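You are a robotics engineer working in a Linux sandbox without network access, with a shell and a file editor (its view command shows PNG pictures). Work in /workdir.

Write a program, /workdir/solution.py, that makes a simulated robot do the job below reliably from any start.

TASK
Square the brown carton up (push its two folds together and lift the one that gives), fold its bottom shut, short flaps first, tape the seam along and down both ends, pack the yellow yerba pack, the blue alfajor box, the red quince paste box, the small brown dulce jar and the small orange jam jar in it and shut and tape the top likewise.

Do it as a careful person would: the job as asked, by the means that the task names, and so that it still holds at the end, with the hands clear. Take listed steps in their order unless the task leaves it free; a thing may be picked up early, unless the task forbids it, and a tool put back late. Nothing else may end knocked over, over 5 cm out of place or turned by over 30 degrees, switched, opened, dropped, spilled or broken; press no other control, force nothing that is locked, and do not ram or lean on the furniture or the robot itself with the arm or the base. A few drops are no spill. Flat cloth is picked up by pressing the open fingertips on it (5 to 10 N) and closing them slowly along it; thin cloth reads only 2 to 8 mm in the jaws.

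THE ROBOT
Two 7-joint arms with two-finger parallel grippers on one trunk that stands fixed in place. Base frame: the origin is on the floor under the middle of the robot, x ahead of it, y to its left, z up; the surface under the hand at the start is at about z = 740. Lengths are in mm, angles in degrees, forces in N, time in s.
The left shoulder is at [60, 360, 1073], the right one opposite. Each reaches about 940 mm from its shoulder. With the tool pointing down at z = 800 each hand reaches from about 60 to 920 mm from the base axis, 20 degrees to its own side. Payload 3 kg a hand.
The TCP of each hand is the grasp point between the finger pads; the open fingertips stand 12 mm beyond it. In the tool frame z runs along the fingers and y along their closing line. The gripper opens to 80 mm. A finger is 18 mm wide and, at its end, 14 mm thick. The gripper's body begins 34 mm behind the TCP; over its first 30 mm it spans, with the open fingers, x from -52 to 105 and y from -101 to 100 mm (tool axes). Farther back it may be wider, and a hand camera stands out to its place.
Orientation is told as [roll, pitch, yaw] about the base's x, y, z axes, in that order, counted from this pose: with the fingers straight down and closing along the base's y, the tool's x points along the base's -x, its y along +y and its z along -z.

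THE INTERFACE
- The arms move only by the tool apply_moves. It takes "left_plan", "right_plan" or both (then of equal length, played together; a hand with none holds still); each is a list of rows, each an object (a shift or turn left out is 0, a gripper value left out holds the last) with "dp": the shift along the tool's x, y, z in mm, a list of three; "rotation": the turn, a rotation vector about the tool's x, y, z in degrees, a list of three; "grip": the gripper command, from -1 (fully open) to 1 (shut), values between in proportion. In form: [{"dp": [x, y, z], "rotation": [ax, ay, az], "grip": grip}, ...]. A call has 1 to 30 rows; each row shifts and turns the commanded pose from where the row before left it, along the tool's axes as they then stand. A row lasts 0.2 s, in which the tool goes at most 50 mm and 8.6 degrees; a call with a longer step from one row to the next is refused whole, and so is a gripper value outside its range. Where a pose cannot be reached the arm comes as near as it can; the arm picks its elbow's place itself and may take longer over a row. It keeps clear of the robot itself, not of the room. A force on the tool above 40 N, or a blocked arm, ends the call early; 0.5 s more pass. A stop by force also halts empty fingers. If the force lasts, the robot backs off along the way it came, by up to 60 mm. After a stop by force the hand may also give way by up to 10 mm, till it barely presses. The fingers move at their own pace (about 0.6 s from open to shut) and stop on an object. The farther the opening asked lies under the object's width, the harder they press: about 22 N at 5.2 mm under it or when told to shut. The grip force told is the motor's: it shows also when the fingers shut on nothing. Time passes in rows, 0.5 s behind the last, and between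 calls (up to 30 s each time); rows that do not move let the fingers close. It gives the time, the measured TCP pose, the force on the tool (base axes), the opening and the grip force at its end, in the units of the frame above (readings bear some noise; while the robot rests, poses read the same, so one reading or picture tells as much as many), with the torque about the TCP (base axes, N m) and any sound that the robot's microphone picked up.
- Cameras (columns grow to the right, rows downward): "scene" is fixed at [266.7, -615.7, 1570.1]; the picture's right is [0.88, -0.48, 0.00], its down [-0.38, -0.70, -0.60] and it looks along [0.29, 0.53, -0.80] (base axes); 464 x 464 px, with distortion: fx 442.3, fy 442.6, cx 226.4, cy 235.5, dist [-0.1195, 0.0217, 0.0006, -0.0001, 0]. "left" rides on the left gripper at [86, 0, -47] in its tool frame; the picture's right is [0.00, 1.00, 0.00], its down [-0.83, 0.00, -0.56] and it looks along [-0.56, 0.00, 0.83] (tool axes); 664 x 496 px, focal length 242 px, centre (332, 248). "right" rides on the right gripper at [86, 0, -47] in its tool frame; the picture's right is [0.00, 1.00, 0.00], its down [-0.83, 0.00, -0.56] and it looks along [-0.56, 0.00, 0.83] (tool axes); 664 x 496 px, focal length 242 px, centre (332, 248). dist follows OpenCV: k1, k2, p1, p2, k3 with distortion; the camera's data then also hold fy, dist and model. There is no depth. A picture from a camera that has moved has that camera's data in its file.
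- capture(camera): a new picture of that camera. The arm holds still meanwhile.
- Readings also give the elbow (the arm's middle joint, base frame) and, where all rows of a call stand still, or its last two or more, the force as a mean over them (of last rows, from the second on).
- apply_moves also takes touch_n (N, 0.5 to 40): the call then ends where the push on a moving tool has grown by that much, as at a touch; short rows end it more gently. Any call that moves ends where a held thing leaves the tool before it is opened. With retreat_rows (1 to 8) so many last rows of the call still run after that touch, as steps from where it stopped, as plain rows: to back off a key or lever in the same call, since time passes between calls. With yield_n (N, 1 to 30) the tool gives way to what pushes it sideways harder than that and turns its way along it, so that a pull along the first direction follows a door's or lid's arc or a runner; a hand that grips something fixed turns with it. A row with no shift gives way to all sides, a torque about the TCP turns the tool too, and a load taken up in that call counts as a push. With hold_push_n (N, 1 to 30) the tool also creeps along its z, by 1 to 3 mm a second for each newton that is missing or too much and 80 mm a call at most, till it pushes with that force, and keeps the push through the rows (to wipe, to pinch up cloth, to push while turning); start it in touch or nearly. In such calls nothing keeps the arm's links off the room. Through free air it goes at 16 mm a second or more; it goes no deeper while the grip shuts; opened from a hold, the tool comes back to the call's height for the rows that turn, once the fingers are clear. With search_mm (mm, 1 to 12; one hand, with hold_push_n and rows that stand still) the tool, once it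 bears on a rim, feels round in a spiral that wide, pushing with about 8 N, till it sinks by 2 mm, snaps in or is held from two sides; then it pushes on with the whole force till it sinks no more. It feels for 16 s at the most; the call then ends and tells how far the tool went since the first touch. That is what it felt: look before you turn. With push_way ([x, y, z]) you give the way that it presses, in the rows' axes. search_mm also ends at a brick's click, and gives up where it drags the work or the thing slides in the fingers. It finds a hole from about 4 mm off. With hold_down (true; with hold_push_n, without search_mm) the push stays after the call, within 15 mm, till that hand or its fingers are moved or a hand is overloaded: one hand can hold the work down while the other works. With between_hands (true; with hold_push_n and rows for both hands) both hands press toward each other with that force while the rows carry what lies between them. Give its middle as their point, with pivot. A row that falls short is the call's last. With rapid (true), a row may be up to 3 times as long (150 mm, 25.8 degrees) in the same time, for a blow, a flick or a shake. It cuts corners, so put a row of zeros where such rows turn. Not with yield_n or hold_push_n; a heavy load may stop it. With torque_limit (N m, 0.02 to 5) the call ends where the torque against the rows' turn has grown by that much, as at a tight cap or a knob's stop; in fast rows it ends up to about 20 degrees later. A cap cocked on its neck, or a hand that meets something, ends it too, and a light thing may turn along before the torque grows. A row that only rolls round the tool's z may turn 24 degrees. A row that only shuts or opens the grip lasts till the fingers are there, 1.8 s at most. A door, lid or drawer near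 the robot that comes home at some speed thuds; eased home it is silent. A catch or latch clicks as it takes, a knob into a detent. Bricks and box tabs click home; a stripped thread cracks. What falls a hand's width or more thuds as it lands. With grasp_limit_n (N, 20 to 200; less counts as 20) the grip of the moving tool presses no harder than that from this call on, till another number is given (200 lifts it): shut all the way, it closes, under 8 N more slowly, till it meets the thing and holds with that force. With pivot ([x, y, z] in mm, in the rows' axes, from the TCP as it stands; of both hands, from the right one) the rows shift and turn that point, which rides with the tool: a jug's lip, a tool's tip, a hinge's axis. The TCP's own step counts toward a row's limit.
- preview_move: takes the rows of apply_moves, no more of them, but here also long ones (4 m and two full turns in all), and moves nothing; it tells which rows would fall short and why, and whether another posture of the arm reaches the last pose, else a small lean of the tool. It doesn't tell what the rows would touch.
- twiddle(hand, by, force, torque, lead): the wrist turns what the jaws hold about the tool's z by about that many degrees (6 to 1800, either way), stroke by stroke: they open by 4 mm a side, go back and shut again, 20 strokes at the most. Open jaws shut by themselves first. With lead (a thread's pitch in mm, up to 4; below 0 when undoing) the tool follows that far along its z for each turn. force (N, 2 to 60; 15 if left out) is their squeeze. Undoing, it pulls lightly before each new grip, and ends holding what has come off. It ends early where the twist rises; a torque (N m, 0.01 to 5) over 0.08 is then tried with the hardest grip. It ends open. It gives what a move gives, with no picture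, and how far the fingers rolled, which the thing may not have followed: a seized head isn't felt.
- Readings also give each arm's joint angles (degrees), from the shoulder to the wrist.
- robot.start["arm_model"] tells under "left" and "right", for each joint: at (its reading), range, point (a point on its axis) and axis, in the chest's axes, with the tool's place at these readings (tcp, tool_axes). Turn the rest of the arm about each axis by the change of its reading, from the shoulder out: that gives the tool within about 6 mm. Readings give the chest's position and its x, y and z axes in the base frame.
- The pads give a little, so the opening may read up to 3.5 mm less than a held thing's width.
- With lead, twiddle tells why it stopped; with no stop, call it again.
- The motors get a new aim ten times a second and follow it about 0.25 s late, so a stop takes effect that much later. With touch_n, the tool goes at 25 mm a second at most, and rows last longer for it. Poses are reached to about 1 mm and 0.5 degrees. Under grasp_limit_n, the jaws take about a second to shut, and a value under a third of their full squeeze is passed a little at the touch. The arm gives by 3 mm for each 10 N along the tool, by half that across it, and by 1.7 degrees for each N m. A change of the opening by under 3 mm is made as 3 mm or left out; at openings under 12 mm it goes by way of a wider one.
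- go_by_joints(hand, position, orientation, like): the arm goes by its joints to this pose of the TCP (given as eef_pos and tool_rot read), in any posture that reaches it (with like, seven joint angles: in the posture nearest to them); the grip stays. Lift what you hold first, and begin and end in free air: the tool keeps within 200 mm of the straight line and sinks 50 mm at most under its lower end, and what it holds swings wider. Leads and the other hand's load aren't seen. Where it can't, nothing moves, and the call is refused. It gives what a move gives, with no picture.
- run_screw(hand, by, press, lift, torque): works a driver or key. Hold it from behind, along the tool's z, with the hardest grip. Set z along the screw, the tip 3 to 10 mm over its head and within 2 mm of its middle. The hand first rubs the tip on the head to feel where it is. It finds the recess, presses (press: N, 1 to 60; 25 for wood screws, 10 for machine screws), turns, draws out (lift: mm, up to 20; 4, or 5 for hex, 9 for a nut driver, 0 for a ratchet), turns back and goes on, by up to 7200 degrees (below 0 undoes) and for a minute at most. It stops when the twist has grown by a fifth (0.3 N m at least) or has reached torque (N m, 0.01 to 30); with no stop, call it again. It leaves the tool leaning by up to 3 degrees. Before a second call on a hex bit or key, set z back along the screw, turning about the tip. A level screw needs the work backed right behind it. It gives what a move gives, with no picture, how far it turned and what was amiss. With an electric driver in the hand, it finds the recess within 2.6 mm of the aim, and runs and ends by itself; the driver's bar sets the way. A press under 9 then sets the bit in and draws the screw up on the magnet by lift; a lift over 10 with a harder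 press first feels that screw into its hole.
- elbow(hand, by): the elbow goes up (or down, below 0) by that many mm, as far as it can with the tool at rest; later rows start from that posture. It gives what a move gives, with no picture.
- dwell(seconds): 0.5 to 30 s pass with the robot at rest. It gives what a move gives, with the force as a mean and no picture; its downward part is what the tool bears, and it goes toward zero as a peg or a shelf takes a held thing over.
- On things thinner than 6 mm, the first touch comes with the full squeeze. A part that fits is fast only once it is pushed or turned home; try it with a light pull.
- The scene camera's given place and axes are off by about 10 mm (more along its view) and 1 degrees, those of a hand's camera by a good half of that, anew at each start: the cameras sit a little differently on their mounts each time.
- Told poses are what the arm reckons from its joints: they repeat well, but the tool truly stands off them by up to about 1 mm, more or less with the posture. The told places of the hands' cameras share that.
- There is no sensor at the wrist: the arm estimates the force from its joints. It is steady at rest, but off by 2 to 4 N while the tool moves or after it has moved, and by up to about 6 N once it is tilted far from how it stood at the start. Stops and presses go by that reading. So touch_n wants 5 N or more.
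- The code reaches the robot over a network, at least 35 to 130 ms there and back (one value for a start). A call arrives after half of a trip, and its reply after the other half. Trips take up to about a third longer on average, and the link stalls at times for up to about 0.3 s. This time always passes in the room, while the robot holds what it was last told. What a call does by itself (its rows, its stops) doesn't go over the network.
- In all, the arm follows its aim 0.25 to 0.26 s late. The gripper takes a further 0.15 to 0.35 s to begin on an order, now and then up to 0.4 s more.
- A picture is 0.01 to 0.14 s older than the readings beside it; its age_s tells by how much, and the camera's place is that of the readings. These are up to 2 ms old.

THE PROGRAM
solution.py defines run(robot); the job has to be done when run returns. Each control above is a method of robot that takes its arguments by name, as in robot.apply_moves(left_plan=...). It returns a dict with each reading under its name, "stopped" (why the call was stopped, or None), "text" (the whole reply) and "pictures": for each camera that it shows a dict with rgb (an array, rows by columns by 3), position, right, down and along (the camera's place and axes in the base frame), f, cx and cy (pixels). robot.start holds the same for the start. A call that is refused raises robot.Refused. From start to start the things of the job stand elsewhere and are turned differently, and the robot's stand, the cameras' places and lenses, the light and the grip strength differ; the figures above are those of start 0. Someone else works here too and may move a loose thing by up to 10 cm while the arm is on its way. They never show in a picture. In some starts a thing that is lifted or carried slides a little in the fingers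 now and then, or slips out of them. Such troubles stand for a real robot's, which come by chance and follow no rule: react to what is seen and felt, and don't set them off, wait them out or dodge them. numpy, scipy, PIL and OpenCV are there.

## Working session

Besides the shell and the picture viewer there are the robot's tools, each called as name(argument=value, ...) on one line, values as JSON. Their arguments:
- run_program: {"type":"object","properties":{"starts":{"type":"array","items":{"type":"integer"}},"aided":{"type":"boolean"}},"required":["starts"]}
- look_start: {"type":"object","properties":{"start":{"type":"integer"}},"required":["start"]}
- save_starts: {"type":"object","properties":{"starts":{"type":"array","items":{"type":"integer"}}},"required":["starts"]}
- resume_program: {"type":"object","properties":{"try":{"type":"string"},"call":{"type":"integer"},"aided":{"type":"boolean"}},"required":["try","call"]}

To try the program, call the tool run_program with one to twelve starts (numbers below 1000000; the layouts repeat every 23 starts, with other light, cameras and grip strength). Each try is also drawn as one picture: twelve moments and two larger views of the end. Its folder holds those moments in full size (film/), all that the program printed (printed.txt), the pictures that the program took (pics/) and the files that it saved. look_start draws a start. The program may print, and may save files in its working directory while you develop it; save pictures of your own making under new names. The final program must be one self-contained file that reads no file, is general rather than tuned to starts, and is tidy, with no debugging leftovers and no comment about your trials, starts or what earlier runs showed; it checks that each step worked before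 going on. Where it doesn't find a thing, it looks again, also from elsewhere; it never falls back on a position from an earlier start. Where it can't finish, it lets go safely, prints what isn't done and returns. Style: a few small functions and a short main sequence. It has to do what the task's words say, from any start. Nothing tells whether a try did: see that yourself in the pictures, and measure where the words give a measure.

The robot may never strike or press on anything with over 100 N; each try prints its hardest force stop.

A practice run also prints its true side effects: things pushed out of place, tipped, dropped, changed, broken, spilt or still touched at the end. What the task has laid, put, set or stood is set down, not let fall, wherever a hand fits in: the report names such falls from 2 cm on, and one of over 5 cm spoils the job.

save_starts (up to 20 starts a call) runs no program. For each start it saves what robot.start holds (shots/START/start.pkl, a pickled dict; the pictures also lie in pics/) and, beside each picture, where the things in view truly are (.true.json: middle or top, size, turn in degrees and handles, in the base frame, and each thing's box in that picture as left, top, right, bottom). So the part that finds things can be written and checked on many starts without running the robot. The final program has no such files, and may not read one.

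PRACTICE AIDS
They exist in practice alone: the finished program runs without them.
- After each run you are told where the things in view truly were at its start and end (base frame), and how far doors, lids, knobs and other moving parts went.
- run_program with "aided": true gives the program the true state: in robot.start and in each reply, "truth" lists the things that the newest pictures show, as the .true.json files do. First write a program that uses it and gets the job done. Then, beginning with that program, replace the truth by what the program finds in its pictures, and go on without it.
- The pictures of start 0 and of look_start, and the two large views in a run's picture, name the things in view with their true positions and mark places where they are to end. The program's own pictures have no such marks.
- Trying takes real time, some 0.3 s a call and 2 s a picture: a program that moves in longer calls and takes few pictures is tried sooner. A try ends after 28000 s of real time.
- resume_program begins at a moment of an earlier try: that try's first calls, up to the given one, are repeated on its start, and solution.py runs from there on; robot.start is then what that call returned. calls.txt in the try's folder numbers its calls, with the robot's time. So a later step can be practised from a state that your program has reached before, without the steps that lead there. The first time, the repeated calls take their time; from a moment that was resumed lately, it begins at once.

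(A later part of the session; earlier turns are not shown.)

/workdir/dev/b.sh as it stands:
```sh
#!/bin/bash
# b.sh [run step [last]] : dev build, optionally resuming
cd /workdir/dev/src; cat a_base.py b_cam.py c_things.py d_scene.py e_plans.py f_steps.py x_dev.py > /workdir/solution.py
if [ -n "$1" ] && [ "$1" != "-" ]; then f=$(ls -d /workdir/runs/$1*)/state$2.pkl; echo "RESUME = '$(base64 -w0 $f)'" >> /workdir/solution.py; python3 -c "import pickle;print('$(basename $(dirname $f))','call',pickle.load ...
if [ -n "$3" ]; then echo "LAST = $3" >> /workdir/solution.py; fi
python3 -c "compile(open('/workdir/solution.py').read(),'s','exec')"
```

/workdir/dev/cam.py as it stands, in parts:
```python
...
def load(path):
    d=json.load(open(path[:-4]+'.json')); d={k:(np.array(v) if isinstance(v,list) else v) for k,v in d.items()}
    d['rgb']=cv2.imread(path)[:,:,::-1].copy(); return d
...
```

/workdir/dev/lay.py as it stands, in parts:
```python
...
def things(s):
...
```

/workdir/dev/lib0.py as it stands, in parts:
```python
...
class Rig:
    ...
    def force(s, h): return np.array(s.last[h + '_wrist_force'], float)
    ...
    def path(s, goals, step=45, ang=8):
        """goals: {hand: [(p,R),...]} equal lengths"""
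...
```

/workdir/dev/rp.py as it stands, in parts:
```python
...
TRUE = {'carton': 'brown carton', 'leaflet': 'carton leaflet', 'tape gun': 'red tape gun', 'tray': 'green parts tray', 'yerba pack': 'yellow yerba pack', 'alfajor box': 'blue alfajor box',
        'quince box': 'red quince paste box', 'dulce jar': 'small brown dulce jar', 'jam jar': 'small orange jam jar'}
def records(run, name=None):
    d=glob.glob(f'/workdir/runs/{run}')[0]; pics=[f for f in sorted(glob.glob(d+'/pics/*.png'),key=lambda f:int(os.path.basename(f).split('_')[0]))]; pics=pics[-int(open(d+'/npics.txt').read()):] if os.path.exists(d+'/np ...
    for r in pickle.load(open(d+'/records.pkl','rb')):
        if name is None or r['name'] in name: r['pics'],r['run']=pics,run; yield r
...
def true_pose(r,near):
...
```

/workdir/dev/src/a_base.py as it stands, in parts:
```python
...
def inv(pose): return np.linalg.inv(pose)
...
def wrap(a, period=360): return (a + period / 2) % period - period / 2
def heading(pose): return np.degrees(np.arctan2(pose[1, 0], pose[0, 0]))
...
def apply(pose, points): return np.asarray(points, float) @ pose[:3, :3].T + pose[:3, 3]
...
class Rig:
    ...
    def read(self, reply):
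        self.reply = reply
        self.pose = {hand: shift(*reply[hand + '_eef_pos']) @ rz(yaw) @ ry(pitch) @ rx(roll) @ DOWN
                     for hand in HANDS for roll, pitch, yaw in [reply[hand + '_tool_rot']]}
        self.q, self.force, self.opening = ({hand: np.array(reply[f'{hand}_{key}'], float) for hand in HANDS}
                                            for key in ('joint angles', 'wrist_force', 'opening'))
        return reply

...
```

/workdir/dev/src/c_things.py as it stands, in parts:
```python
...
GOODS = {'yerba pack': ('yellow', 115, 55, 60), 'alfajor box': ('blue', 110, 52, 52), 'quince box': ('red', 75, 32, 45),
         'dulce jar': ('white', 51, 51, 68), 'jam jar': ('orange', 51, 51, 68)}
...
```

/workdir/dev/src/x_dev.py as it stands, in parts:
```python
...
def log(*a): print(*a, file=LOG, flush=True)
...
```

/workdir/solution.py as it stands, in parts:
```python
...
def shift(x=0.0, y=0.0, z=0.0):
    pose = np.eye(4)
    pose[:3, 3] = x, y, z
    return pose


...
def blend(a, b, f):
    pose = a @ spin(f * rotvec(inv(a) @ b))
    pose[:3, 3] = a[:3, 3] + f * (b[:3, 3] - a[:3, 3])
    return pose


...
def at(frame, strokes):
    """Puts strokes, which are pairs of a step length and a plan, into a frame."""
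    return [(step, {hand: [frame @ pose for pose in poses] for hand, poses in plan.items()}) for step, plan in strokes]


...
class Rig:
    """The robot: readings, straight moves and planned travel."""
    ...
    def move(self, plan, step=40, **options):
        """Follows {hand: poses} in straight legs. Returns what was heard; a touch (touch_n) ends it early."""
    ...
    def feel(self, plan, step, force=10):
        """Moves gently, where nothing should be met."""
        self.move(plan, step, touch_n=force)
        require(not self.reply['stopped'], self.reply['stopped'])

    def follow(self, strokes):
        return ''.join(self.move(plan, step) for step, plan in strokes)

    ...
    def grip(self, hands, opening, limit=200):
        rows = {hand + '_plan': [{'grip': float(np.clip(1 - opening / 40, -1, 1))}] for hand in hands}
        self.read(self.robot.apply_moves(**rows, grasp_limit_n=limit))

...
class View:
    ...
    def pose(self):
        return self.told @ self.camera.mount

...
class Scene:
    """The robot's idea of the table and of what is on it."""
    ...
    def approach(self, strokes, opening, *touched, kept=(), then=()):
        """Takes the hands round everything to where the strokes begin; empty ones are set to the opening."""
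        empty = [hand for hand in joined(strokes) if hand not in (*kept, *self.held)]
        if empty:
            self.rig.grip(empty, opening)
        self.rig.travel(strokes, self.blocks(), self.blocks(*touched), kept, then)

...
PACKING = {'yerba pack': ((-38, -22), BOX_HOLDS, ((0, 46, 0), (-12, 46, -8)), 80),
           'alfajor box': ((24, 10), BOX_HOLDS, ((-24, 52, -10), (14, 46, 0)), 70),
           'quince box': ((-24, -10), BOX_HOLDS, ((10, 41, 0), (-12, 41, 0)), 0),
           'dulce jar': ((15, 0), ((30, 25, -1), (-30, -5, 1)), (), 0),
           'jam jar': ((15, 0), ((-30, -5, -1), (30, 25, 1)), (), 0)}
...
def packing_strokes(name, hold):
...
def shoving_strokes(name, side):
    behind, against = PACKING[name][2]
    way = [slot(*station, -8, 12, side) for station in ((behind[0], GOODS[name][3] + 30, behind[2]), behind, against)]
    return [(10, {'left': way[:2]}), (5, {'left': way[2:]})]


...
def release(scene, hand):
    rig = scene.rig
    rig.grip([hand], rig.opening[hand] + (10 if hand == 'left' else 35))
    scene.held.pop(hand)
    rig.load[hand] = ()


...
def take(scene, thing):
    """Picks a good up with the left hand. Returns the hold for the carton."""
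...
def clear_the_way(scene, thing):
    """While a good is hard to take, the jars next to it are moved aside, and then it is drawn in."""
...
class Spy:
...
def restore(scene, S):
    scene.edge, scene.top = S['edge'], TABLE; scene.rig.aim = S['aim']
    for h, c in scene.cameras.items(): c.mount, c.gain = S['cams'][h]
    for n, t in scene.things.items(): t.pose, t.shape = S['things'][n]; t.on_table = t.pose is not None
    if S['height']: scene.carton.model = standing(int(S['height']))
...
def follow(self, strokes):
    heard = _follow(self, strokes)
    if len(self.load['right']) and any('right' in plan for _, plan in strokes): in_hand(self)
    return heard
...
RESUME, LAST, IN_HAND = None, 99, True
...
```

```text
truly, at the start (base frame, mm): brown carton middle [736.0, -260.0, 742.0], turned -91.0 degrees; yellow yerba pack middle [755.0, 106.0, 775.0], turned -8.0 degrees; brown carton inside top [692.0, -259.0, 823.0], turned -91.0 degrees; blue alfajor box middle [767.0, 197.0, 771.0], turned -8.0 degrees; red quince paste box middle [737.0, -28.0, 767.0], turned -8.0 degrees; small brown dulce jar middle [693.0, 38.0, 779.0], turned -8.0 degrees; small orange jam jar middle [796.0, 25.0, 779.0], turned -8.0 degrees; brown carton back bottom flap middle [641.0, -417.0, 751.0], turned to 0.0 degrees (shut 90.0, open 0.0); brown carton front bottom flap middle [645.0, -258.0, 742.0], turned to 0.0 degrees (shut 90.0, open 0.0); brown carton right bottom flap middle [644.0, -458.0, 745.0], turned to -0.0 degrees (shut 90.0, open 0.0); brown carton left bottom flap middle [650.0, -218.0, 748.0], turned to 0.0 degrees (shut 90.0, open 0.0); green parts tray middle [753.0, 93.0, 746.0], turned -8.0 degrees; brown carton back wall middle [732.0, -420.0, 751.0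], turned to 178.0 degrees (shut 90.0, open 0.0); brown carton left wall middle [737.0, -220.0, 748.0], turned to 2.0 degrees (shut 90.0, open 0.0); brown carton back top flap middle [823.0, -422.0, 751.0], turned to 0.0 degrees (shut 90.0, open 0.0); brown carton front top flap middle [828.0, -262.0, 742.0], turned to 0.0 degrees (shut 90.0, open 0.0)
truly, at the end (base frame, mm): brown carton middle [527.0, -148.0, 792.0], turned 28.0 degrees; brown carton right top flap middle [641.0, -182.0, 839.0], turned to 89.8 degrees (shut 90.0, open 0.0); brown carton left top flap middle [496.0, -256.0, 839.0], turned to 89.8 degrees (shut 90.0, open 0.0); brown carton front top flap middle [546.0, -184.0, 843.0], turned to 90.1 degrees (shut 90.0, open 0.0); brown carton back top flap middle [591.0, -253.0, 843.0], turned to 90.1 degrees (shut 90.0, open 0.0); brown carton left wall middle [461.0, -277.0, 792.0], turned to 87.6 degrees (shut 90.0, open 0.0); brown carton right wall middle [676.0, -161.0, 792.0], turned to 87.6 degrees (shut 90.0, open 0.0); brown carton back wall middle [610.0, -289.0, 792.0], turned to 92.4 degrees (shut 90.0, open 0.0); green parts tray middle [753.0, 93.0, 746.0], turned -8.0 degrees; red tape gun middle [653.0, -669.0, 769.0], turned -9.0 degrees
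truly, parts that move: brown carton back bottom flap turns from 90 (shut) to 0 (open) degrees: 0 at the start, 0 to 90.3 on the way, 90 at the end; brown carton front bottom flap turns from 90 (shut) to 0 (open) degrees: 0 at the start, -0.1 to 90.3 on the way, 90 at the end; brown carton right bottom flap turns from 90 (shut) to 0 (open) degrees: -0 at the start, -0 to 165.2 on the way, 89.7 at the end; brown carton left bottom flap turns from 90 (shut) to 0 (open) degrees: 0 at the start, 0 to 164.9 on the way, 89.7 at the end; brown carton back wall turns from 90 (shut) to 0 (open) degrees: 178 at the start, 45.7 to 178 on the way, 92.4 at the end; brown carton left wall turns from 90 (shut) to 0 (open) degrees: 2 at the start, 2 to 134.3 on the way, 87.6 at the end; brown carton back top flap turns from 90 (shut) to 0 (open) degrees: 0 at the start, -66.3 to 90.1 on the way, 90.1 at the end; brown carton front top flap turns from 90 (shut) to 0 (open) degrees: 0 at the start, -64.2 to 90.1 on the way, 90.1 at the end
all done 612 1374

start 37: the program ran to its end; ended at 1028 s after 596 calls; force stops 0; side effects: none; picture: runs/084_start37/film.png
truly, at the start (base frame, mm): brown carton middle [587.0, -199.0, 742.0], turned -96.0 degrees; yellow yerba pack middle [553.0, 86.0, 775.0], turned -77.0 degrees; brown carton inside top [542.0, -195.0, 823.0], turned -96.0 degrees; blue alfajor box middle [643.0, 107.0, 771.0], turned -77.0 degrees; red quince paste box middle [421.0, 57.0, 767.0], turned -77.0 degrees; small brown dulce jar middle [468.0, 120.0, 779.0], turned -77.0 degrees; small orange jam jar middle [491.0, 19.0, 779.0], turned -77.0 degrees; brown carton back bottom flap middle [480.0, -349.0, 751.0], turned to 0.0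 degrees (shut 90.0, open 0.0); brown carton back wall middle [570.0, -358.0, 751.0], turned to 178.0 degrees (shut 90.0, open 0.0); brown carton back top flap middle [661.0, -368.0, 751.0], turned to 0.0 degrees (shut 90.0, open 0.0); green parts tray middle [540.0, 83.0, 746.0], turned -77.0 degrees; brown carton front bottom flap middle [496.0, -190.0, 742.0], turned to 0.0 degrees (shut 90.0, open 0.0); brown carton left bottom flap middle [504.0, -151.0, 748.0], turned to 0.0 degrees (shut 90.0, open 0.0); brown carton left wall middle [591.0, -159.0, 748.0], turned to 2.0 degrees (shut 90.0, open 0.0); brown carton front top flap middle [677.0, -209.0, 742.0], turned to 0.0 degrees (shut 90.0, open 0.0); brown carton left top flap middle [678.0, -168.0, 748.0], turned to 0.0 degrees (shut 90.0, open 0.0)
truly, at the end (base frame, mm): brown carton middle [531.0, -148.0, 792.0], turned 29.0 degrees; brown carton left top flap middle [502.0, -256.0, 839.0], turned to 89.8 degrees (shut 90.0, open 0.0); brown carton right top flap middle [646.0, -180.0, 839.0], turned to 89.8 degrees (shut 90.0, open 0.0); brown carton back top flap middle [596.0, -253.0, 843.0], turned to 90.1 degrees (shut 90.0, open 0.0); brown carton front top flap middle [551.0, -184.0, 843.0], turned to 90.1 degrees (shut 90.0, open 0.0); brown carton left wall middle [467.0, -277.0, 792.0], turned to 87.6 degrees (shut 90.0, open 0.0); brown carton right wall middle [680.0, -159.0, 792.0], turned to 87.6 degrees (shut 90.0, open 0.0); brown carton back wall middle [616.0, -288.0, 792.0], turned to 92.4 degrees (shut 90.0, open 0.0); green parts tray middle [540.0, 83.0, 746.0], turned -77.0 degrees; red tape gun middle [552.0, -624.0, 769.0], turned 20.0 degrees; carton leaflet middle [874.0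, -200.0, 873.0], turned -90.0 degrees
truly, parts that move: brown carton back bottom flap turns from 90 (shut) to 0 (open) degrees: 0 at the start, 0 to 90.2 on the way, 90 at the end; brown carton back wall turns from 90 (shut) to 0 (open) degrees: 178 at the start, 45.8 to 178 on the way, 92.4 at the end; brown carton back top flap turns from 90 (shut) to 0 (open) degrees: 0 at the start, -66 to 90.1 on the way, 90.1 at the end; brown carton front bottom flap turns from 90 (shut) to 0 (open) degrees: 0 at the start, 0 to 90.3 on the way, 90 at the end; brown carton left bottom flap turns from 90 (shut) to 0 (open) degrees: 0 at the start, 0 to 164.7 on the way, 89.7 at the end; brown carton left wall turns from 90 (shut) to 0 (open) degrees: 2 at the start, 2 to 134.2 on the way, 87.6 at the end; brown carton front top flap turns from 90 (shut) to 0 (open) degrees: 0 at the start, -64.6 to 90.1 on the way, 90.1 at the end; brown carton left top flap turns from 90 (shut) to 0 (open) degrees: 0 at the start, 0 to 98 on the way, 89.8 at the end
all done 596 1354

start 39: the program ran to its end; ended at 1256 s after 745 calls; force stops 0; side effects: none; picture: runs/084_start39/film.png
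truly, at the start (base frame, mm): brown carton middle [663.0, -274.0, 742.0], turned -64.0 degrees; yellow yerba pack middle [664.0, 43.0, 775.0], turned 180.0 degrees; brown carton inside top [623.0, -293.0, 823.0], turned -64.0 degrees; blue alfajor box middle [664.0, -49.0, 771.0], turned 180.0 degrees; red quince paste box middle [664.0, 178.0, 767.0], turned 180.0 degrees; small brown dulce jar middle [716.0, 118.0, 779.0], turned 180.0 degrees; small orange jam jar middle [612.0, 118.0, 779.0], turned 180.0 degrees; green parts tray middle [664.0, 56.0, 746.0], turned 180.0 degrees; brown carton left bottom flap middle [567.0, -276.0, 748.0], turned to 0.0 degrees (shut 90.0, open 0.0); brown carton front bottom flap middle [581.0, -314.0, 742.0], turned to 0.0 degrees (shut 90.0, open 0.0); brown carton left wall middle [646.0, -238.0, 748.0], turned to 2.0 degrees (shut 90.0, open 0.0); brown carton back bottom flap middle [651.0, -458.0, 751.0], turned to 0.0 degrees (shut 90.0, open 0.0); brown carton back wall middle [733.0, -418.0, 751.0], turned to 178.0 degrees (shut 90.0, open 0.0); brown carton left top flap middle [724.0, -200.0, 748.0], turned to 0.0 degrees (shut 90.0, open 0.0); brown carton front top flap middle [745.0, -234.0, 742.0], turned to 0.0 degrees (shut 90.0, open 0.0); brown carton back top flap middle [815.0, -378.0, 751.0], turned to 0.0 degrees (shut 90.0, open 0.0)
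truly, at the end (base frame, mm): brown carton middle [520.0, -167.0, 792.0], turned 26.0 degrees; yellow yerba pack middle [477.0, -270.0, 777.0], turned -57.0 degrees; brown carton inside top [556.0, -240.0, 748.0], turned 26.0 degrees; blue alfajor box middle [631.0, -224.0, 773.0], turned -89.0 degrees; red quince paste box middle [516.0, -249.0, 770.0], turned -57.0 degrees; small brown dulce jar middle [712.0, 121.0, 779.0], turned -173.0 degrees; small orange jam jar middle [611.0, 118.0, 779.0], turned -180.0 degrees; green parts tray middle [663.0, 56.0, 746.0], turned -180.0 degrees; brown carton left top flap middle [450.0, -293.0, 880.0], turned to -0.0 degrees (shut 90.0, open 0.0); brown carton back top flap middle [607.0, -329.0, 878.0], turned to -31.1 degrees (shut 90.0, open 0.0); brown carton right top flap middle [669.0, -184.0, 880.0], turned to -1.3 degrees (shut 90.0, open 0.0); brown carton left wall middle [450.0, -293.0, 792.0], turned to 87.6 degrees (shut 90.0, open 0.0); brown carton front top flap middle [511.0, -148.0, 878.0], turned to -30.1 degrees (shut 90.0, open 0.0); brown carton right wall middle [668.0, -184.0, 792.0], turned to 87.6 degrees (shut 90.0, open 0.0); brown carton back wall middle [598.0, -310.0, 792.0], turned to 92.4 degrees (shut 90.0, open 0.0); brown carton left bottom flap middle [485.0, -273.0, 745.0], turned to 89.7 degrees (shut 90.0, open 0.0)
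truly, parts that move: brown carton left bottom flap turns from 90 (shut) to 0 (open) degrees: 0 at the start, 0 to 164.6 on the way, 89.7 at the end; brown carton front bottom flap turns from 90 (shut) to 0 (open) degrees: 0 at the start, -0.2 to 90.3 on the way, 90 at the end; brown carton left wall turns from 90 (shut) to 0 (open) degrees: 2 at the start, 2 to 134.2 on the way, 87.6 at the end; brown carton back bottom flap turns from 90 (shut) to 0 (open) degrees: 0 at the start, 0 to 90.3 on the way, 90 at the end; brown carton back wall turns from 90 (shut) to 0 (open) degrees: 178 at the start, 45.8 to 178 on the way, 92.4 at the end; brown carton left top flap turns from 90 (shut) to 0 (open) degrees: 0 at the start, 0 to 0 on the way, -0 at the end; brown carton front top flap turns from 90 (shut) to 0 (open) degrees: 0 at the start, -64.3 to 1.5 on the way, -30.1 at the end; brown carton back top flap turns from 90 (shut) to 0 (open) degrees: 0 at the start, -66 to 1 on the way, -31.1 at the end
Trying to pack the dulce jar: stopped in row 22 (left hand): the force on the tool changed by as much as was asked; the commanded pose now lies on the row's line, as far along as the tool got.
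Trying to pack the dulce jar: stopped in row 22 (left hand): the force on the tool changed by as much as was asked; the commanded pose now lies on the row's line, as far along as the tool got.
Trying to pack the dulce jar: stopped in row 22 (left hand): the force on the tool changed by as much as was asked; the commanded pose now lies on the row's line, as far along as the tool got.
Trying to pack the dulce jar: stopped in row 22 (left hand): the force on the tool changed by as much as was asked; the commanded pose now lies on the row's line, as far along as the tool got.
Trying to pack the dulce jar: stopped in row 22 (left hand): the force on the tool changed by as much as was asked; the commanded pose now lies on the row's line, as far along as the tool got.
Trying to pack the dulce jar: stopped in row 22 (left hand): the force on the tool changed by as much as was asked; the commanded pose now lies on the row's line, as far along as the tool got.
failed at pack the dulce jar 742 Trouble('gave up')

start 64: the program ran to its end; ended at 1180 s after 724 calls; force stops 0; side effects: none; picture: runs/084_start64/film.png
truly, at the start (base frame, mm): brown carton middle [564.0, -245.0, 742.0], turned -81.0 degrees; yellow yerba pack middle [733.0, 24.0, 775.0], turned 90.0 degrees; brown carton inside top [519.0, -252.0, 823.0], turned -81.0 degrees; blue alfajor box middle [641.0, 24.0, 771.0], turned 90.0 degrees; red quince paste box middle [868.0, 23.0, 767.0], turned 90.0 degrees; small brown dulce jar middle [808.0, -28.0, 779.0], turned 90.0 degrees; small orange jam jar middle [808.0, 76.0, 779.0], turned 90.0 degrees; green parts tray middle [746.0, 24.0, 746.0], turned 90.0 degrees; brown carton left bottom flap middle [471.0, -219.0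, 748.0], turned to 0.0 degrees (shut 90.0, open 0.0); brown carton front bottom flap middle [473.0, -259.0, 742.0], turned to 0.0 degrees (shut 90.0, open 0.0); brown carton left wall middle [557.0, -205.0, 748.0], turned to 2.0 degrees (shut 90.0, open 0.0); brown carton back bottom flap middle [498.0, -417.0, 751.0], turned to 0.0 degrees (shut 90.0, open 0.0); brown carton back wall middle [588.0, -403.0, 751.0], turned to 178.0 degrees (shut 90.0, open 0.0); brown carton left top flap middle [644.0, -192.0, 748.0], turned to 0.0 degrees (shut 90.0, open 0.0); brown carton front top flap middle [654.0, -231.0, 742.0], turned to 0.0 degrees (shut 90.0, open 0.0); brown carton back top flap middle [678.0, -389.0, 751.0], turned to 0.0 degrees (shut 90.0, open 0.0)
truly, at the end (base frame, mm): brown carton middle [503.0, -171.0, 792.0], turned 28.0 degrees; brown carton right top flap middle [617.0, -204.0, 839.0], turned to 89.8 degrees (shut 90.0, open 0.0); brown carton left top flap middle [472.0, -278.0, 839.0], turned to 89.8 degrees (shut 90.0, open 0.0); brown carton back top flap middle [567.0, -276.0, 843.0], turned to 90.0 degrees (shut 90.0, open 0.0); brown carton front top flap middle [522.0, -207.0, 843.0], turned to 90.1 degrees (shut 90.0, open 0.0); brown carton left wall middle [437.0, -299.0, 792.0], turned to 87.6 degrees (shut 90.0, open 0.0); brown carton right wall middle [652.0, -184.0, 792.0], turned to 87.6 degrees (shut 90.0, open 0.0); brown carton back wall middle [586.0, -312.0, 792.0], turned to 92.4 degrees (shut 90.0, open 0.0); green parts tray middle [747.0, 23.0, 746.0], turned 90.0 degrees; red tape gun middle [578.0, -720.0, 769.0], turned -2.0 degrees
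truly, parts that move: brown carton left bottom flap turns from 90 (shut) to 0 (open) degrees: 0 at the start, 0 to 165.3 on the way, 89.7 at the end; brown carton front bottom flap turns from 90 (shut) to 0 (open) degrees: 0 at the start, 0 to 90.3 on the way, 90 at the end; brown carton left wall turns from 90 (shut) to 0 (open) degrees: 2 at the start, 2 to 134 on the way, 87.6 at the end; brown carton back bottom flap turns from 90 (shut) to 0 (open) degrees: 0 at the start, 0 to 90.2 on the way, 90 at the end; brown carton back wall turns from 90 (shut) to 0 (open) degrees: 178 at the start, 46 to 178 on the way, 92.4 at the end; brown carton left top flap turns from 90 (shut) to 0 (open) degrees: 0 at the start, 0 to 99.7 on the way, 89.8 at the end; brown carton front top flap turns from 90 (shut) to 0 (open) degrees: 0 at the start, -64.6 to 90.1 on the way, 90.1 at the end; brown carton back top flap turns from 90 (shut) to 0 (open) degrees: 0 at the start, -66.4 to 90 on the way, 90 at the end
Trying to pack the quince box: stopped in row 11 (left hand): the force on the tool changed by as much as was asked; the commanded pose now lies on the row's line, as far along as the tool got.
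Trying to tape the top: stopped in row 5 (right hand): the held thing left the tool; the commanded pose is now the measured one.
all done 724 1477

start 44: the program ran to its end; ended at 1261 s after 736 calls; force stops 0; side effects: none; picture: runs/084_start44/film.png
truly, at the start (base frame, mm): brown carton middle [669.0, -41.0, 742.0], turned -96.0 degrees; yellow yerba pack middle [826.0, 294.0, 775.0], turned 8.0 degrees; brown carton inside top [625.0, -37.0, 823.0], turned -96.0 degrees; blue alfajor box middle [813.0, 385.0, 771.0], turned 8.0 degrees; red quince paste box middle [846.0, 160.0, 767.0], turned 8.0 degrees; small brown dulce jar middle [786.0, 212.0, 779.0], turned 8.0 degrees; small orange jam jar middle [888.0, 227.0, 779.0], turned 8.0 degrees; brown carton back bottom flap middle [563.0, -191.0, 751.0], turned to 0.0 degrees (shut 90.0, open 0.0); brown carton back wall middle [654.0, -200.0, 751.0], turned to 178.0 degrees (shut 90.0, open 0.0); brown carton right bottom flap middle [563.0, -232.0, 745.0], turned to -0.0 degrees (shut 90.0, open 0.0); brown carton right wall middle [650.0, -240.0, 745.0], turned to 2.0 degrees (shut 90.0, open 0.0); brown carton back top flap middle [745.0, -209.0, 751.0], turned to 0.0 degrees (shut 90.0, open 0.0); brown carton front bottom flap middle [578.0, -32.0, 742.0], turned to 0.0 degrees (shut 90.0, open 0.0); brown carton right top flap middle [737.0, -248.0, 745.0], turned to -0.0 degrees (shut 90.0, open 0.0); brown carton left bottom flap middle [586.0, 7.0, 748.0], turned to 0.0 degrees (shut 90.0, open 0.0); green parts tray middle [828.0, 281.0, 746.0], turned 8.0 degrees
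truly, at the end (base frame, mm): brown carton middle [575.0, -102.0, 792.0], turned 23.0 degrees; yellow yerba pack middle [528.0, -206.0, 777.0], turned -62.0 degrees; blue alfajor box middle [683.0, -161.0, 773.0], turned -90.0 degrees; red quince paste box middle [567.0, -185.0, 770.0], turned -61.0 degrees; small brown dulce jar middle [798.0, 201.0, 779.0], turned 2.0 degrees; small orange jam jar middle [888.0, 227.0, 779.0], turned 8.0 degrees; green parts tray middle [828.0, 281.0, 746.0], turned 8.0 degrees; brown carton left top flap middle [498.0, -224.0, 880.0], turned to -0.1 degrees (shut 90.0, open 0.0); brown carton back top flap middle [653.0, -270.0, 878.0], turned to -30.9 degrees (shut 90.0, open 0.0); brown carton left wall middle [498.0, -224.0, 792.0], turned to 87.6 degrees (shut 90.0, open 0.0); brown carton back wall middle [645.0, -251.0, 792.0], turned to 92.4 degrees (shut 90.0, open 0.0); brown carton right top flap middle [723.0, -129.0, 880.0], turned to -0.6 degrees (shut 90.0, open 0.0); brown carton front top flap middle [567.0, -83.0, 878.0], turned to -30.3 degrees (shut 90.0, open 0.0); brown carton right wall middle [722.0, -129.0, 792.0], turned to 87.6 degrees (shut 90.0, open 0.0); red tape gun middle [712.0, -456.0, 769.0], turned -21.0 degrees; brown carton left bottom flap middle [535.0, -207.0, 745.0], turned to 89.8 degrees (shut 90.0, open 0.0)
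truly, parts that move: brown carton back bottom flap turns from 90 (shut) to 0 (open) degrees: 0 at the start, 0 to 90.3 on the way, 90.1 at the end; brown carton back wall turns from 90 (shut) to 0 (open) degrees: 178 at the start, 46.2 to 178 on the way, 92.4 at the end; brown carton right bottom flap turns from 90 (shut) to 0 (open) degrees: -0 at the start, -0 to 164.9 on the way, 89.8 at the end; brown carton right wall turns from 90 (shut) to 0 (open) degrees: 2 at the start, 2 to 133.8 on the way, 87.6 at the end; brown carton back top flap turns from 90 (shut) to 0 (open) degrees: 0 at the start, -66 to 1.2 on the way, -30.9 at the end; brown carton front bottom flap turns from 90 (shut) to 0 (open) degrees: 0 at the start, -0.1 to 90.3 on the way, 90.1 at the end; brown carton right top flap turns from 90 (shut) to 0 (open) degrees: -0 at the start, -0.6 to -0 on the way, -0.6 at the end; brown carton left bottom flap turns from 90 (shut) to 0 (open) degrees: 0 at the start, 0 to 164.8 on the way, 89.8 at the end
Trying to pack the dulce jar: stopped in row 22 (left hand): the force on the tool changed by as much as was asked; the commanded pose now lies on the row's line, as far along as the tool got.
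Trying to pack the dulce jar: stopped in row 22 (left hand): the force on the tool changed by as much as was asked; the commanded pose now lies on the row's line, as far along as the tool got.
Trying to pack the dulce jar: stopped in row 22 (left hand): the force on the tool changed by as much as was asked; the commanded pose now lies on the row's line, as far along as the tool got.
Trying to pack the dulce jar: stopped in row 21 (left hand): the force on the tool changed by as much as was asked; the commanded pose now lies on the row's line, as far along as the tool got.
Trying to pack the dulce jar: stopped in row 22 (left hand): the force on the tool changed by as much as was asked; the commanded pose now lies on the row's line, as far along as the tool got.
Trying to pack the dulce jar: stopped in row 22 (left hand): the force on the tool changed by as much as was asked; the commanded pose now lies on the row's line, as far along as the tool got.
failed at pack the dulce jar 733 Trouble('gave up')

start 45: the program ran to its end; ended at 1045 s after 635 calls; force stops 0; side effects: none; picture: runs/084_start45/film.png
truly, at the start (base frame, mm): brown carton middle [581.0, -251.0, 742.0], turned -84.0 degrees; yellow yerba pack middle [772.0, 74.0, 775.0], turned -99.0 degrees; brown carton inside top [537.0, -256.0, 823.0], turned -84.0 degrees; blue alfajor box middle [862.0, 59.0, 771.0], turned -99.0 degrees; red quince paste box middle [638.0, 96.0, 767.0], turned -99.0 degrees; small brown dulce jar middle [706.0, 138.0, 779.0], turned -99.0 degrees; small orange jam jar middle [689.0, 35.0, 779.0], turned -99.0 degrees; brown carton front bottom flap middle [490.0, -261.0, 742.0], turned to 0.0 degrees (shut 90.0, open 0.0); brown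 carton left bottom flap middle [490.0, -220.0, 748.0], turned to 0.0 degrees (shut 90.0, open 0.0); brown carton back bottom flap middle [506.0, -420.0, 751.0], turned to 0.0 degrees (shut 90.0, open 0.0); brown carton left wall middle [577.0, -211.0, 748.0], turned to 2.0 degrees (shut 90.0, open 0.0); brown carton back wall middle [597.0, -410.0, 751.0], turned to 178.0 degrees (shut 90.0, open 0.0); brown carton left top flap middle [664.0, -203.0, 748.0], turned to 0.0 degrees (shut 90.0, open 0.0); brown carton front top flap middle [672.0, -242.0, 742.0], turned to 0.0 degrees (shut 90.0, open 0.0); green parts tray middle [759.0, 76.0, 746.0], turned -99.0 degrees; brown carton back top flap middle [688.0, -401.0, 751.0], turned to 0.0 degrees (shut 90.0, open 0.0)
truly, at the end (base frame, mm): brown carton middle [524.0, -123.0, 792.0], turned 32.0 degrees; brown carton right top flap middle [639.0, -150.0, 839.0], turned to 89.8 degrees (shut 90.0, open 0.0); brown carton left top flap middle [499.0, -232.0, 839.0], turned to 89.8 degrees (shut 90.0, open 0.0); brown carton front top flap middle [545.0, -158.0, 843.0], turned to 90.1 degrees (shut 90.0, open 0.0); brown carton back top flap middle [594.0, -225.0, 843.0], turned to 90.1 degrees (shut 90.0, open 0.0); brown carton right wall middle [673.0, -127.0, 792.0], turned to 87.6 degrees (shut 90.0, open 0.0); brown carton left wall middle [466.0, -255.0, 792.0], turned to 87.6 degrees (shut 90.0, open 0.0); brown carton back wall middle [615.0, -259.0, 792.0], turned to 92.4 degrees (shut 90.0, open 0.0); green parts tray middle [759.0, 76.0, 746.0], turned -99.0 degrees; red tape gun middle [640.0, -666.0, 769.0], turned 17.0 degrees
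truly, parts that move: brown carton front bottom flap turns from 90 (shut) to 0 (open) degrees: 0 at the start, -0.1 to 90.3 on the way, 90 at the end; brown carton left bottom flap turns from 90 (shut) to 0 (open) degrees: 0 at the start, 0 to 164.7 on the way, 89.7 at the end; brown carton back bottom flap turns from 90 (shut) to 0 (open) degrees: 0 at the start, 0 to 90.2 on the way, 90 at the end; brown carton left wall turns from 90 (shut) to 0 (open) degrees: 2 at the start, 2 to 134.1 on the way, 87.6 at the end; brown carton back wall turns from 90 (shut) to 0 (open) degrees: 178 at the start, 45.9 to 178 on the way, 92.4 at the end; brown carton left top flap turns from 90 (shut) to 0 (open) degrees: 0 at the start, 0 to 99.1 on the way, 89.8 at the end; brown carton front top flap turns from 90 (shut) to 0 (open) degrees: 0 at the start, -64.1 to 90.1 on the way, 90.1 at the end; brown carton back top flap turns from 90 (shut) to 0 (open) degrees: 0 at the start, -66.2 to 90.1 on the way, 90.1 at the end
all done 635 1346
```

```bash
cd /workdir/dev; cat > pk.py <<'E'
from rp import *
import re
for d in sorted(sum([glob.glob(f'/workdir/runs/{p}') for p in sys.argv[1:]],[])):
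    run=os.path.basename(d)
    if not os.path.exists(d+'/records.pkl'): continue
    L=open(d+'/log.txt').read(); done={int(k):None for k in re.findall(r'DONE (\d+)',L)}
    steps={int(k):int(n) for k,n in re.findall(r'STEP (\d+) .* (\d+)\n',L)}
    R=[r for r in pickle.load(open(d+'/records.pkl','rb')) if r['name']=='carton']
    out=[]
    for k in (11,12,13,15):
        if k+1 not in steps: continue
        r=[r for r in R if r['n']<=steps[k+1]][-1]; P=true_pose(r,r['things']['carton'][0])
        if P is None: P=r['things']['carton'][0]
        names=list(GOODS)[k-11:k-10] if k<13 else list(GOODS)[:3] if k==13 else list(GOODS)[3:]
        for n in names:
            t=r['truth'][TRUE[n]]; p=apply(inv(P),t['centre']); a=wrap(t['yaw']-heading(P)-90,180)
            out.append(f"{n[0]}({p[0]:.0f},{p[1]:.0f}"+('' if 'jar' in n else f",{a:.0f}")+(f",z{p[2]:.0f}" if p[2]>42 else '')+')')
        out.append('|')
    print(run[:3],run[9:].rjust(3),*out)
E
python3 pk.py '082_*' '084_*'
```

```text
082  23 y(-83,9,6) | a(74,-21,-23) | y(-86,9,6) a(73,-20,-23) q(-42,11,4) | d(15,-30) j(18,32) |
082  24 y(-84,7,6) | a(76,-18,-20) | y(-90,7,5) a(76,-18,-20) q(-44,8,5) | d(16,-31) j(14,32) |
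082  26 y(-89,7,6) | a(72,-20,-26) | y(-90,7,5) a(72,-20,-26) q(-43,10,5) | d(16,-29) j(17,31) |
082  32 y(-83,9,5) | a(88,2,-5) | y(-88,8,6) a(87,2,-6) q(-42,9,4) | d(16,-26) j(15,28) |
082  38 y(-83,6,6) | a(87,1,-6) | y(-88,6,5) a(87,1,-6) q(-43,11,5) | d(12,-34) j(15,32) |
082  40 y(-90,4,4) | a(69,-19,-31) | y(-91,4,4) a(69,-20,-31) q(-43,6,6) | d(16,-31) j(16,30) |
082  42 y(-88,8,5) | a(75,-18,-21) | y(-90,9,4) a(75,-17,-22) q(-45,12,2) | d(15,-28) j(15,33) |
082  43 y(-84,7,6) | a(85,4,-7) | y(-90,7,5) a(86,4,-7) q(-46,10,5) | d(12,-23) j(14,32) |
082  48 y(-83,6,6) | a(86,5,-7) | y(-88,5,6) a(86,6,-6) q(-43,11,5) | d(16,-21) j(14,31) |
082  58 y(-83,9,5) | a(77,-20,-17) | y(-88,8,5) a(78,-20,-18) q(-43,8,5) | d(14,-33) j(14,30) |
082  59
082   7 y(-82,9,6) | a(84,-14,-11) | y(-86,9,6) a(83,-15,-11) q(-34,5,3) |
084  27 y(-83,10,6) | a(84,3,-9) | y(-89,9,6) a(84,3,-9) q(-45,10,6) | d(15,-28) j(14,32) |
084  28 y(-84,12,3) | a(76,-20,-19) | y(-86,12,4) a(77,-21,-19) q(-42,10,4) | d(13,-32) j(19,29) |
084  29 y(-83,8,5) | a(86,2,-7) | y(-88,9,6) a(87,2,-7) q(-43,9,5) | d(16,-23) j(14,31) |
084  31 y(-83,7,6) | a(74,-19,-22) | y(-89,8,6) a(74,-19,-22) q(-44,10,6) | d(16,-29) j(15,32) |
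084  33 y(-83,8,5) | a(74,-20,-23) | y(-88,8,5) a(74,-20,-23) q(-44,9,5) | d(15,-29) j(14,32) |
084  34 y(-88,10,5) | a(77,-20,-20) | y(-90,9,5) a(76,-20,-20) q(-46,10,5) | d(15,-28) j(14,32) |
084  37 y(-84,7,6) | a(91,4,-2) | y(-87,7,5) a(91,5,-2) q(-42,8,6) | d(16,-24) j(15,31) |
084  39 y(-83,9,6) | a(71,-20,-27) | y(-87,9,6) a(72,-20,-27) q(-43,10,6) |
084  44 y(-86,6,4) | a(74,-15,-23) | y(-87,6,4) a(73,-15,-24) q(-43,9,5) |
084  45 y(-83,7,5) | a(85,2,-7) | y(-89,6,6) a(86,1,-7) q(-45,7,6) | d(13,-24) j(15,30) |
084  64 y(-83,4,6) | a(76,-20,-20) | y(-89,4,6) a(76,-20,-19) q(-46,8,6) | d(16,-30) j(14,30) |
084   7 y(-83,9,7) | a(81,-11,-13) | y(-86,8,6) a(81,-11,-13) q(-41,10,3) | d(15,-29) j(15,29) |
```

```bash
cd /workdir/dev; cat > exp5.py <<'E'

def run(robot):
    S = pickle.loads(base64.b64decode(RESUME)); spy = Spy(robot, S['n']); scene = Scene(Rig(spy)); restore(scene, S); rig = scene.rig
    carton, name = scene.carton, 'alfajor box'
    def show(tag):
        for c in ('left', 'scene'): spy.capture(camera=c)
        t = spy.T[TRUE[name]]; F = carton.pose[:3, :3].T @ rig.force['left']
        log('X', tag, spy.n - spy.seen[TRUE[name]], apply(inv(carton.pose), t['centre']), round(wrap(t['yaw'] - heading(carton.pose) - 90, 180), 1), apply(inv(carton.pose), rig.pose['left'][:3, 3]), F, rig.opening['left'],
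            apply(inv(carton.pose), spy.T['brown carton']['centre']), {k: v for k, v in t.items() if k not in ('name', 'centre', 'box', 'yaw')})
    thing = scene.things[name]
    clear_the_way(scene, thing)
    hold = take(scene, thing); log('X hold', hold)
    strokes = at(carton.pose, packing_strokes(name, hold))
    scene.approach(strokes, None, carton); show('over')
    rig.feel(strokes[0][1], 10, 15); show('in')
    rig.move(strokes[1][1], 3, touch_n=6); show('down')
    release(scene, 'left'); show('released')
    rig.move({'left': [rig.aim['left'] @ shift(0, 0, -25)]}, 15)
    rig.follow(strokes[2:3]); show('up')
    rig.grip(['left'], 0)
    sh = at(carton.pose, shoving_strokes(name, hold[2]))
    rig.follow(sh[:1]); show('behind')
    a, b = sh[0][1]['left'][-1], sh[1][1]['left'][-1]
    for f in (0.33, 0.66, 1):
        rig.move({'left': [blend(a, b, f)]}, 5); show('shove')
    for share in (0.3, 0.5, 0.75, 1, 0.5):
        rig.grip(['left'], share * PACKING[name][3]); show(share)
E
./b.sh 084_start39 12; cat exp5.py >> ../solution.py
```

```text
084_start39 call 386
```

resume_program(try="084_start39", call=386, aided=true)

```text
start 39: the program ran to its end; ended at 704 s after 65 calls; force stops 0; side effects: none; picture: runs/085_start39/film.png
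truly, at the start (base frame, mm): brown carton middle [663.0, -274.0, 742.0], turned -64.0 degrees; yellow yerba pack middle [664.0, 43.0, 775.0], turned 180.0 degrees; brown carton inside top [623.0, -293.0, 823.0], turned -64.0 degrees; blue alfajor box middle [664.0, -49.0, 771.0], turned 180.0 degrees; red quince paste box middle [664.0, 178.0, 767.0], turned 180.0 degrees; small brown dulce jar middle [716.0, 118.0, 779.0], turned 180.0 degrees; small orange jam jar middle [612.0, 118.0, 779.0], turned 180.0 degrees; green parts tray middle [664.0, 56.0, 746.0], turned 180.0 degrees; brown carton left bottom flap middle [567.0, -276.0, 748.0], turned to 0.0 degrees (shut 90.0, open 0.0); brown carton front bottom flap middle [581.0, -314.0, 742.0], turned to 0.0 degrees (shut 90.0, open 0.0); brown carton left wall middle [646.0, -238.0, 748.0], turned to 2.0 degrees (shut 90.0, open 0.0); brown carton back bottom flap middle [651.0, -458.0, 751.0], turned to 0.0 degrees (shut 90.0, open 0.0); brown carton back wall middle [733.0, -418.0, 751.0], turned to 178.0 degrees (shut 90.0, open 0.0); brown carton left top flap middle [724.0, -200.0, 748.0], turned to 0.0 degrees (shut 90.0, open 0.0); brown carton front top flap middle [745.0, -234.0, 742.0], turned to 0.0 degrees (shut 90.0, open 0.0); brown carton back top flap middle [815.0, -378.0, 751.0], turned to 0.0 degrees (shut 90.0, open 0.0)
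truly, at the end (base frame, mm): brown carton middle [521.0, -168.0, 792.0], turned 26.0 degrees; yellow yerba pack middle [479.0, -269.0, 777.0], turned -58.0 degrees; brown carton inside top [556.0, -241.0, 748.0], turned 26.0 degrees; blue alfajor box middle [633.0, -226.0, 773.0], turned -90.0 degrees; red quince paste box middle [664.0, 178.0, 767.0], turned 180.0 degrees; small brown dulce jar middle [716.0, 118.0, 779.0], turned 180.0 degrees; small orange jam jar middle [612.0, 118.0, 779.0], turned 180.0 degrees; brown carton front bottom flap middle [539.0, -204.0, 742.0], turned to 90.1 degrees (shut 90.0, open 0.0); brown carton back bottom flap middle [580.0, -276.0, 742.0], turned to 90.1 degrees (shut 90.0, open 0.0); brown carton right bottom flap middle [633.0, -206.0, 746.0], turned to 89.8 degrees (shut 90.0, open 0.0); brown carton left bottom flap middle [485.0, -274.0, 746.0], turned to 89.8 degrees (shut 90.0, open 0.0); brown carton back wall middle [598.0, -312.0, 792.0], turned to 92.4 degrees (shut 90.0, open 0.0); brown carton right wall middle [669.0, -187.0, 792.0], turned to 87.6 degrees (shut 90.0, open 0.0); brown carton left wall middle [450.0, -293.0, 792.0], turned to 87.6 degrees (shut 90.0, open 0.0); brown carton front top flap middle [512.0, -149.0, 878.0], turned to -30.1 degrees (shut 90.0, open 0.0); brown carton back top flap middle [607.0, -331.0, 878.0], turned to -31.1 degrees (shut 90.0, open 0.0)
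truly, parts that move: brown carton left bottom flap turns from 90 (shut) to 0 (open) degrees: 0 at the start, 0 to 164.6 on the way, 89.8 at the end; brown carton front bottom flap turns from 90 (shut) to 0 (open) degrees: 0 at the start, -0.2 to 90.3 on the way, 90.1 at the end; brown carton left wall turns from 90 (shut) to 0 (open) degrees: 2 at the start, 2 to 134.2 on the way, 87.6 at the end; brown carton back bottom flap turns from 90 (shut) to 0 (open) degrees: 0 at the start, 0 to 90.3 on the way, 90.1 at the end; brown carton back wall turns from 90 (shut) to 0 (open) degrees: 178 at the start, 45.8 to 178 on the way, 92.4 at the end; brown carton left top flap turns from 90 (shut) to 0 (open) degrees: 0 at the start, 0 to 0 on the way, -0 at the end; brown carton front top flap turns from 90 (shut) to 0 (open) degrees: 0 at the start, -64.3 to 1.5 on the way, -30.1 at the end; brown carton back top flap turns from 90 (shut) to 0 (open) degrees: 0 at the start, -66 to 1 on the way, -31.1 at the end
```

```bash
cd /workdir/runs/085_start39; grep -E "^X|^F" log.txt | cut -c1-220; ls pics | tail -30 | grep left.png | tr '\n' ' '
```

```text
F 396 alfajor box [663. -48.  -0.]  [0.9] err [ 0.6 -1.1] 0.3 
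X hold (-8, 12, -1)
X over 0 [ -0.7   8.4 271. ] -0.3 [  0.4   8.  290.2] [-1.1 -1.6  0.6] 52.1 [-6.1 81.  52. ] {'size': [110.0, 52.0, 52.0], 'tilt': 5, 'foot_top_z': [982.0, 1039.0]}
X in 0 [25.7  9.4 50. ] -0.3 [23.3  9.1 69.5] [-1.6 -1.5 -0.6] 52.1 [-6.1 81.  52. ] {'size': [110.0, 52.0, 52.0], 'tilt': 4, 'foot_top_z': [762.0, 818.0]}
X down 0 [26.6  9.  33. ] -0.3 [23.9  8.7 52.3] [-1.  -1.1  2.2] 52.1 [-5.2 80.5 52. ] {'size': [110.0, 52.0, 52.0], 'tilt': 4, 'foot_top_z': [745.0, 800.0]}
X released 0 [26.5  6.8 32. ] -0.3 [24.1  8.9 52.1] [ 0.3 -1.3  3.1] 62.2 [-5.2 80.5 52. ] {'size': [110.0, 52.0, 52.0], 'tilt': 5, 'foot_top_z': [744.0, 801.0]}
X up 0 [30.   0.4 32. ] -1.3 [12.2  8.6 92.4] [ 0.4 -1.3  0.3] 62.2 [-5.2 80.5 52. ] {'size': [110.0, 52.0, 52.0], 'tilt': 6, 'foot_top_z': [744.0, 801.0]}
X behind 0 [ 33.9 -13.9  33. ] -6.3 [-23.7   7.9  52.2] [-0.8  0.6  1.9] 0.0 [-5.2 80.5 52. ] {'size': [110.0, 52.0, 52.0], 'tilt': 5, 'foot_top_z': [744.0, 802.0]}
X shove 0 [ 37.  -18.9  33. ] -9.3 [-11.3   8.5  51. ] [-1.  -0.9  0.4] 0.0 [-5.2 80.5 52. ] {'size': [110.0, 52.0, 52.0], 'tilt': 6, 'foot_top_z': [743.0, 802.0]}
X shove 0 [ 41.  -19.8  33. ] -9.3 [ 0.5  8.8 49.2] [-3.3 -2.1  1.2] 0.0 [-5.2 80.5 52. ] {'size': [110.0, 52.0, 52.0], 'tilt': 0, 'foot_top_z': [747.0, 799.0]}
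X shove 0 [ 53.  -20.4  33. ] -13.3 [14.1  9.  46.7] [-0.7 -0.8 -0.2] 0.0 [-3.8 80.9 52. ] {'size': [110.0, 52.0, 52.0], 'tilt': 0, 'foot_top_z': [747.0, 799.0]}
X 0.3 0 [ 62.4 -21.9  33. ] -19.3 [14.2  9.  46.9] [0.5 0.4 0.4] 21.0 [-3.4 79.6 52. ] {'size': [110.0, 52.0, 52.0], 'tilt': 0, 'foot_top_z': [747.0, 799.0]}
X 0.5 0 [ 67.8 -22.4  33. ] -23.3 [14.   9.1 47.1] [-1.2  0.7 -0.9] 34.9 [-2.5 79.1 52. ] {'size': [110.0, 52.0, 52.0], 'tilt': 0, 'foot_top_z': [747.0, 799.0]}
X 0.75 0 [ 74.9 -23.8  33. ] -26.3 [14.2  9.3 47.3] [-3.5  1.5  0.4] 52.7 [ 1.5 78.2 52. ] {'size': [110.0, 52.0, 52.0], 'tilt': 0, 'foot_top_z': [747.0, 799.0]}
X 1 0 [ 82.9 -25.7  33. ] -27.3 [14.4  8.8 47. ] [-1.6  0.9  1.3] 69.5 [10.  77.2 52. ] {'size': [110.0, 52.0, 52.0], 'tilt': 0, 'foot_top_z': [747.0, 799.0]}
X 0.5 0 [ 82.9 -25.7  33. ] -27.3 [14.5  8.8 47. ] [-0.1 -0.9 -2.1] 34.6 [10.  77.2 52. ] {'size': [110.0, 52.0, 52.0], 'tilt': 0, 'foot_top_z': [747.0, 799.0]}
480_left.png 483_left.png 486_left.png 489_left.png 492_left.png 495_left.png 498_left.png 
```

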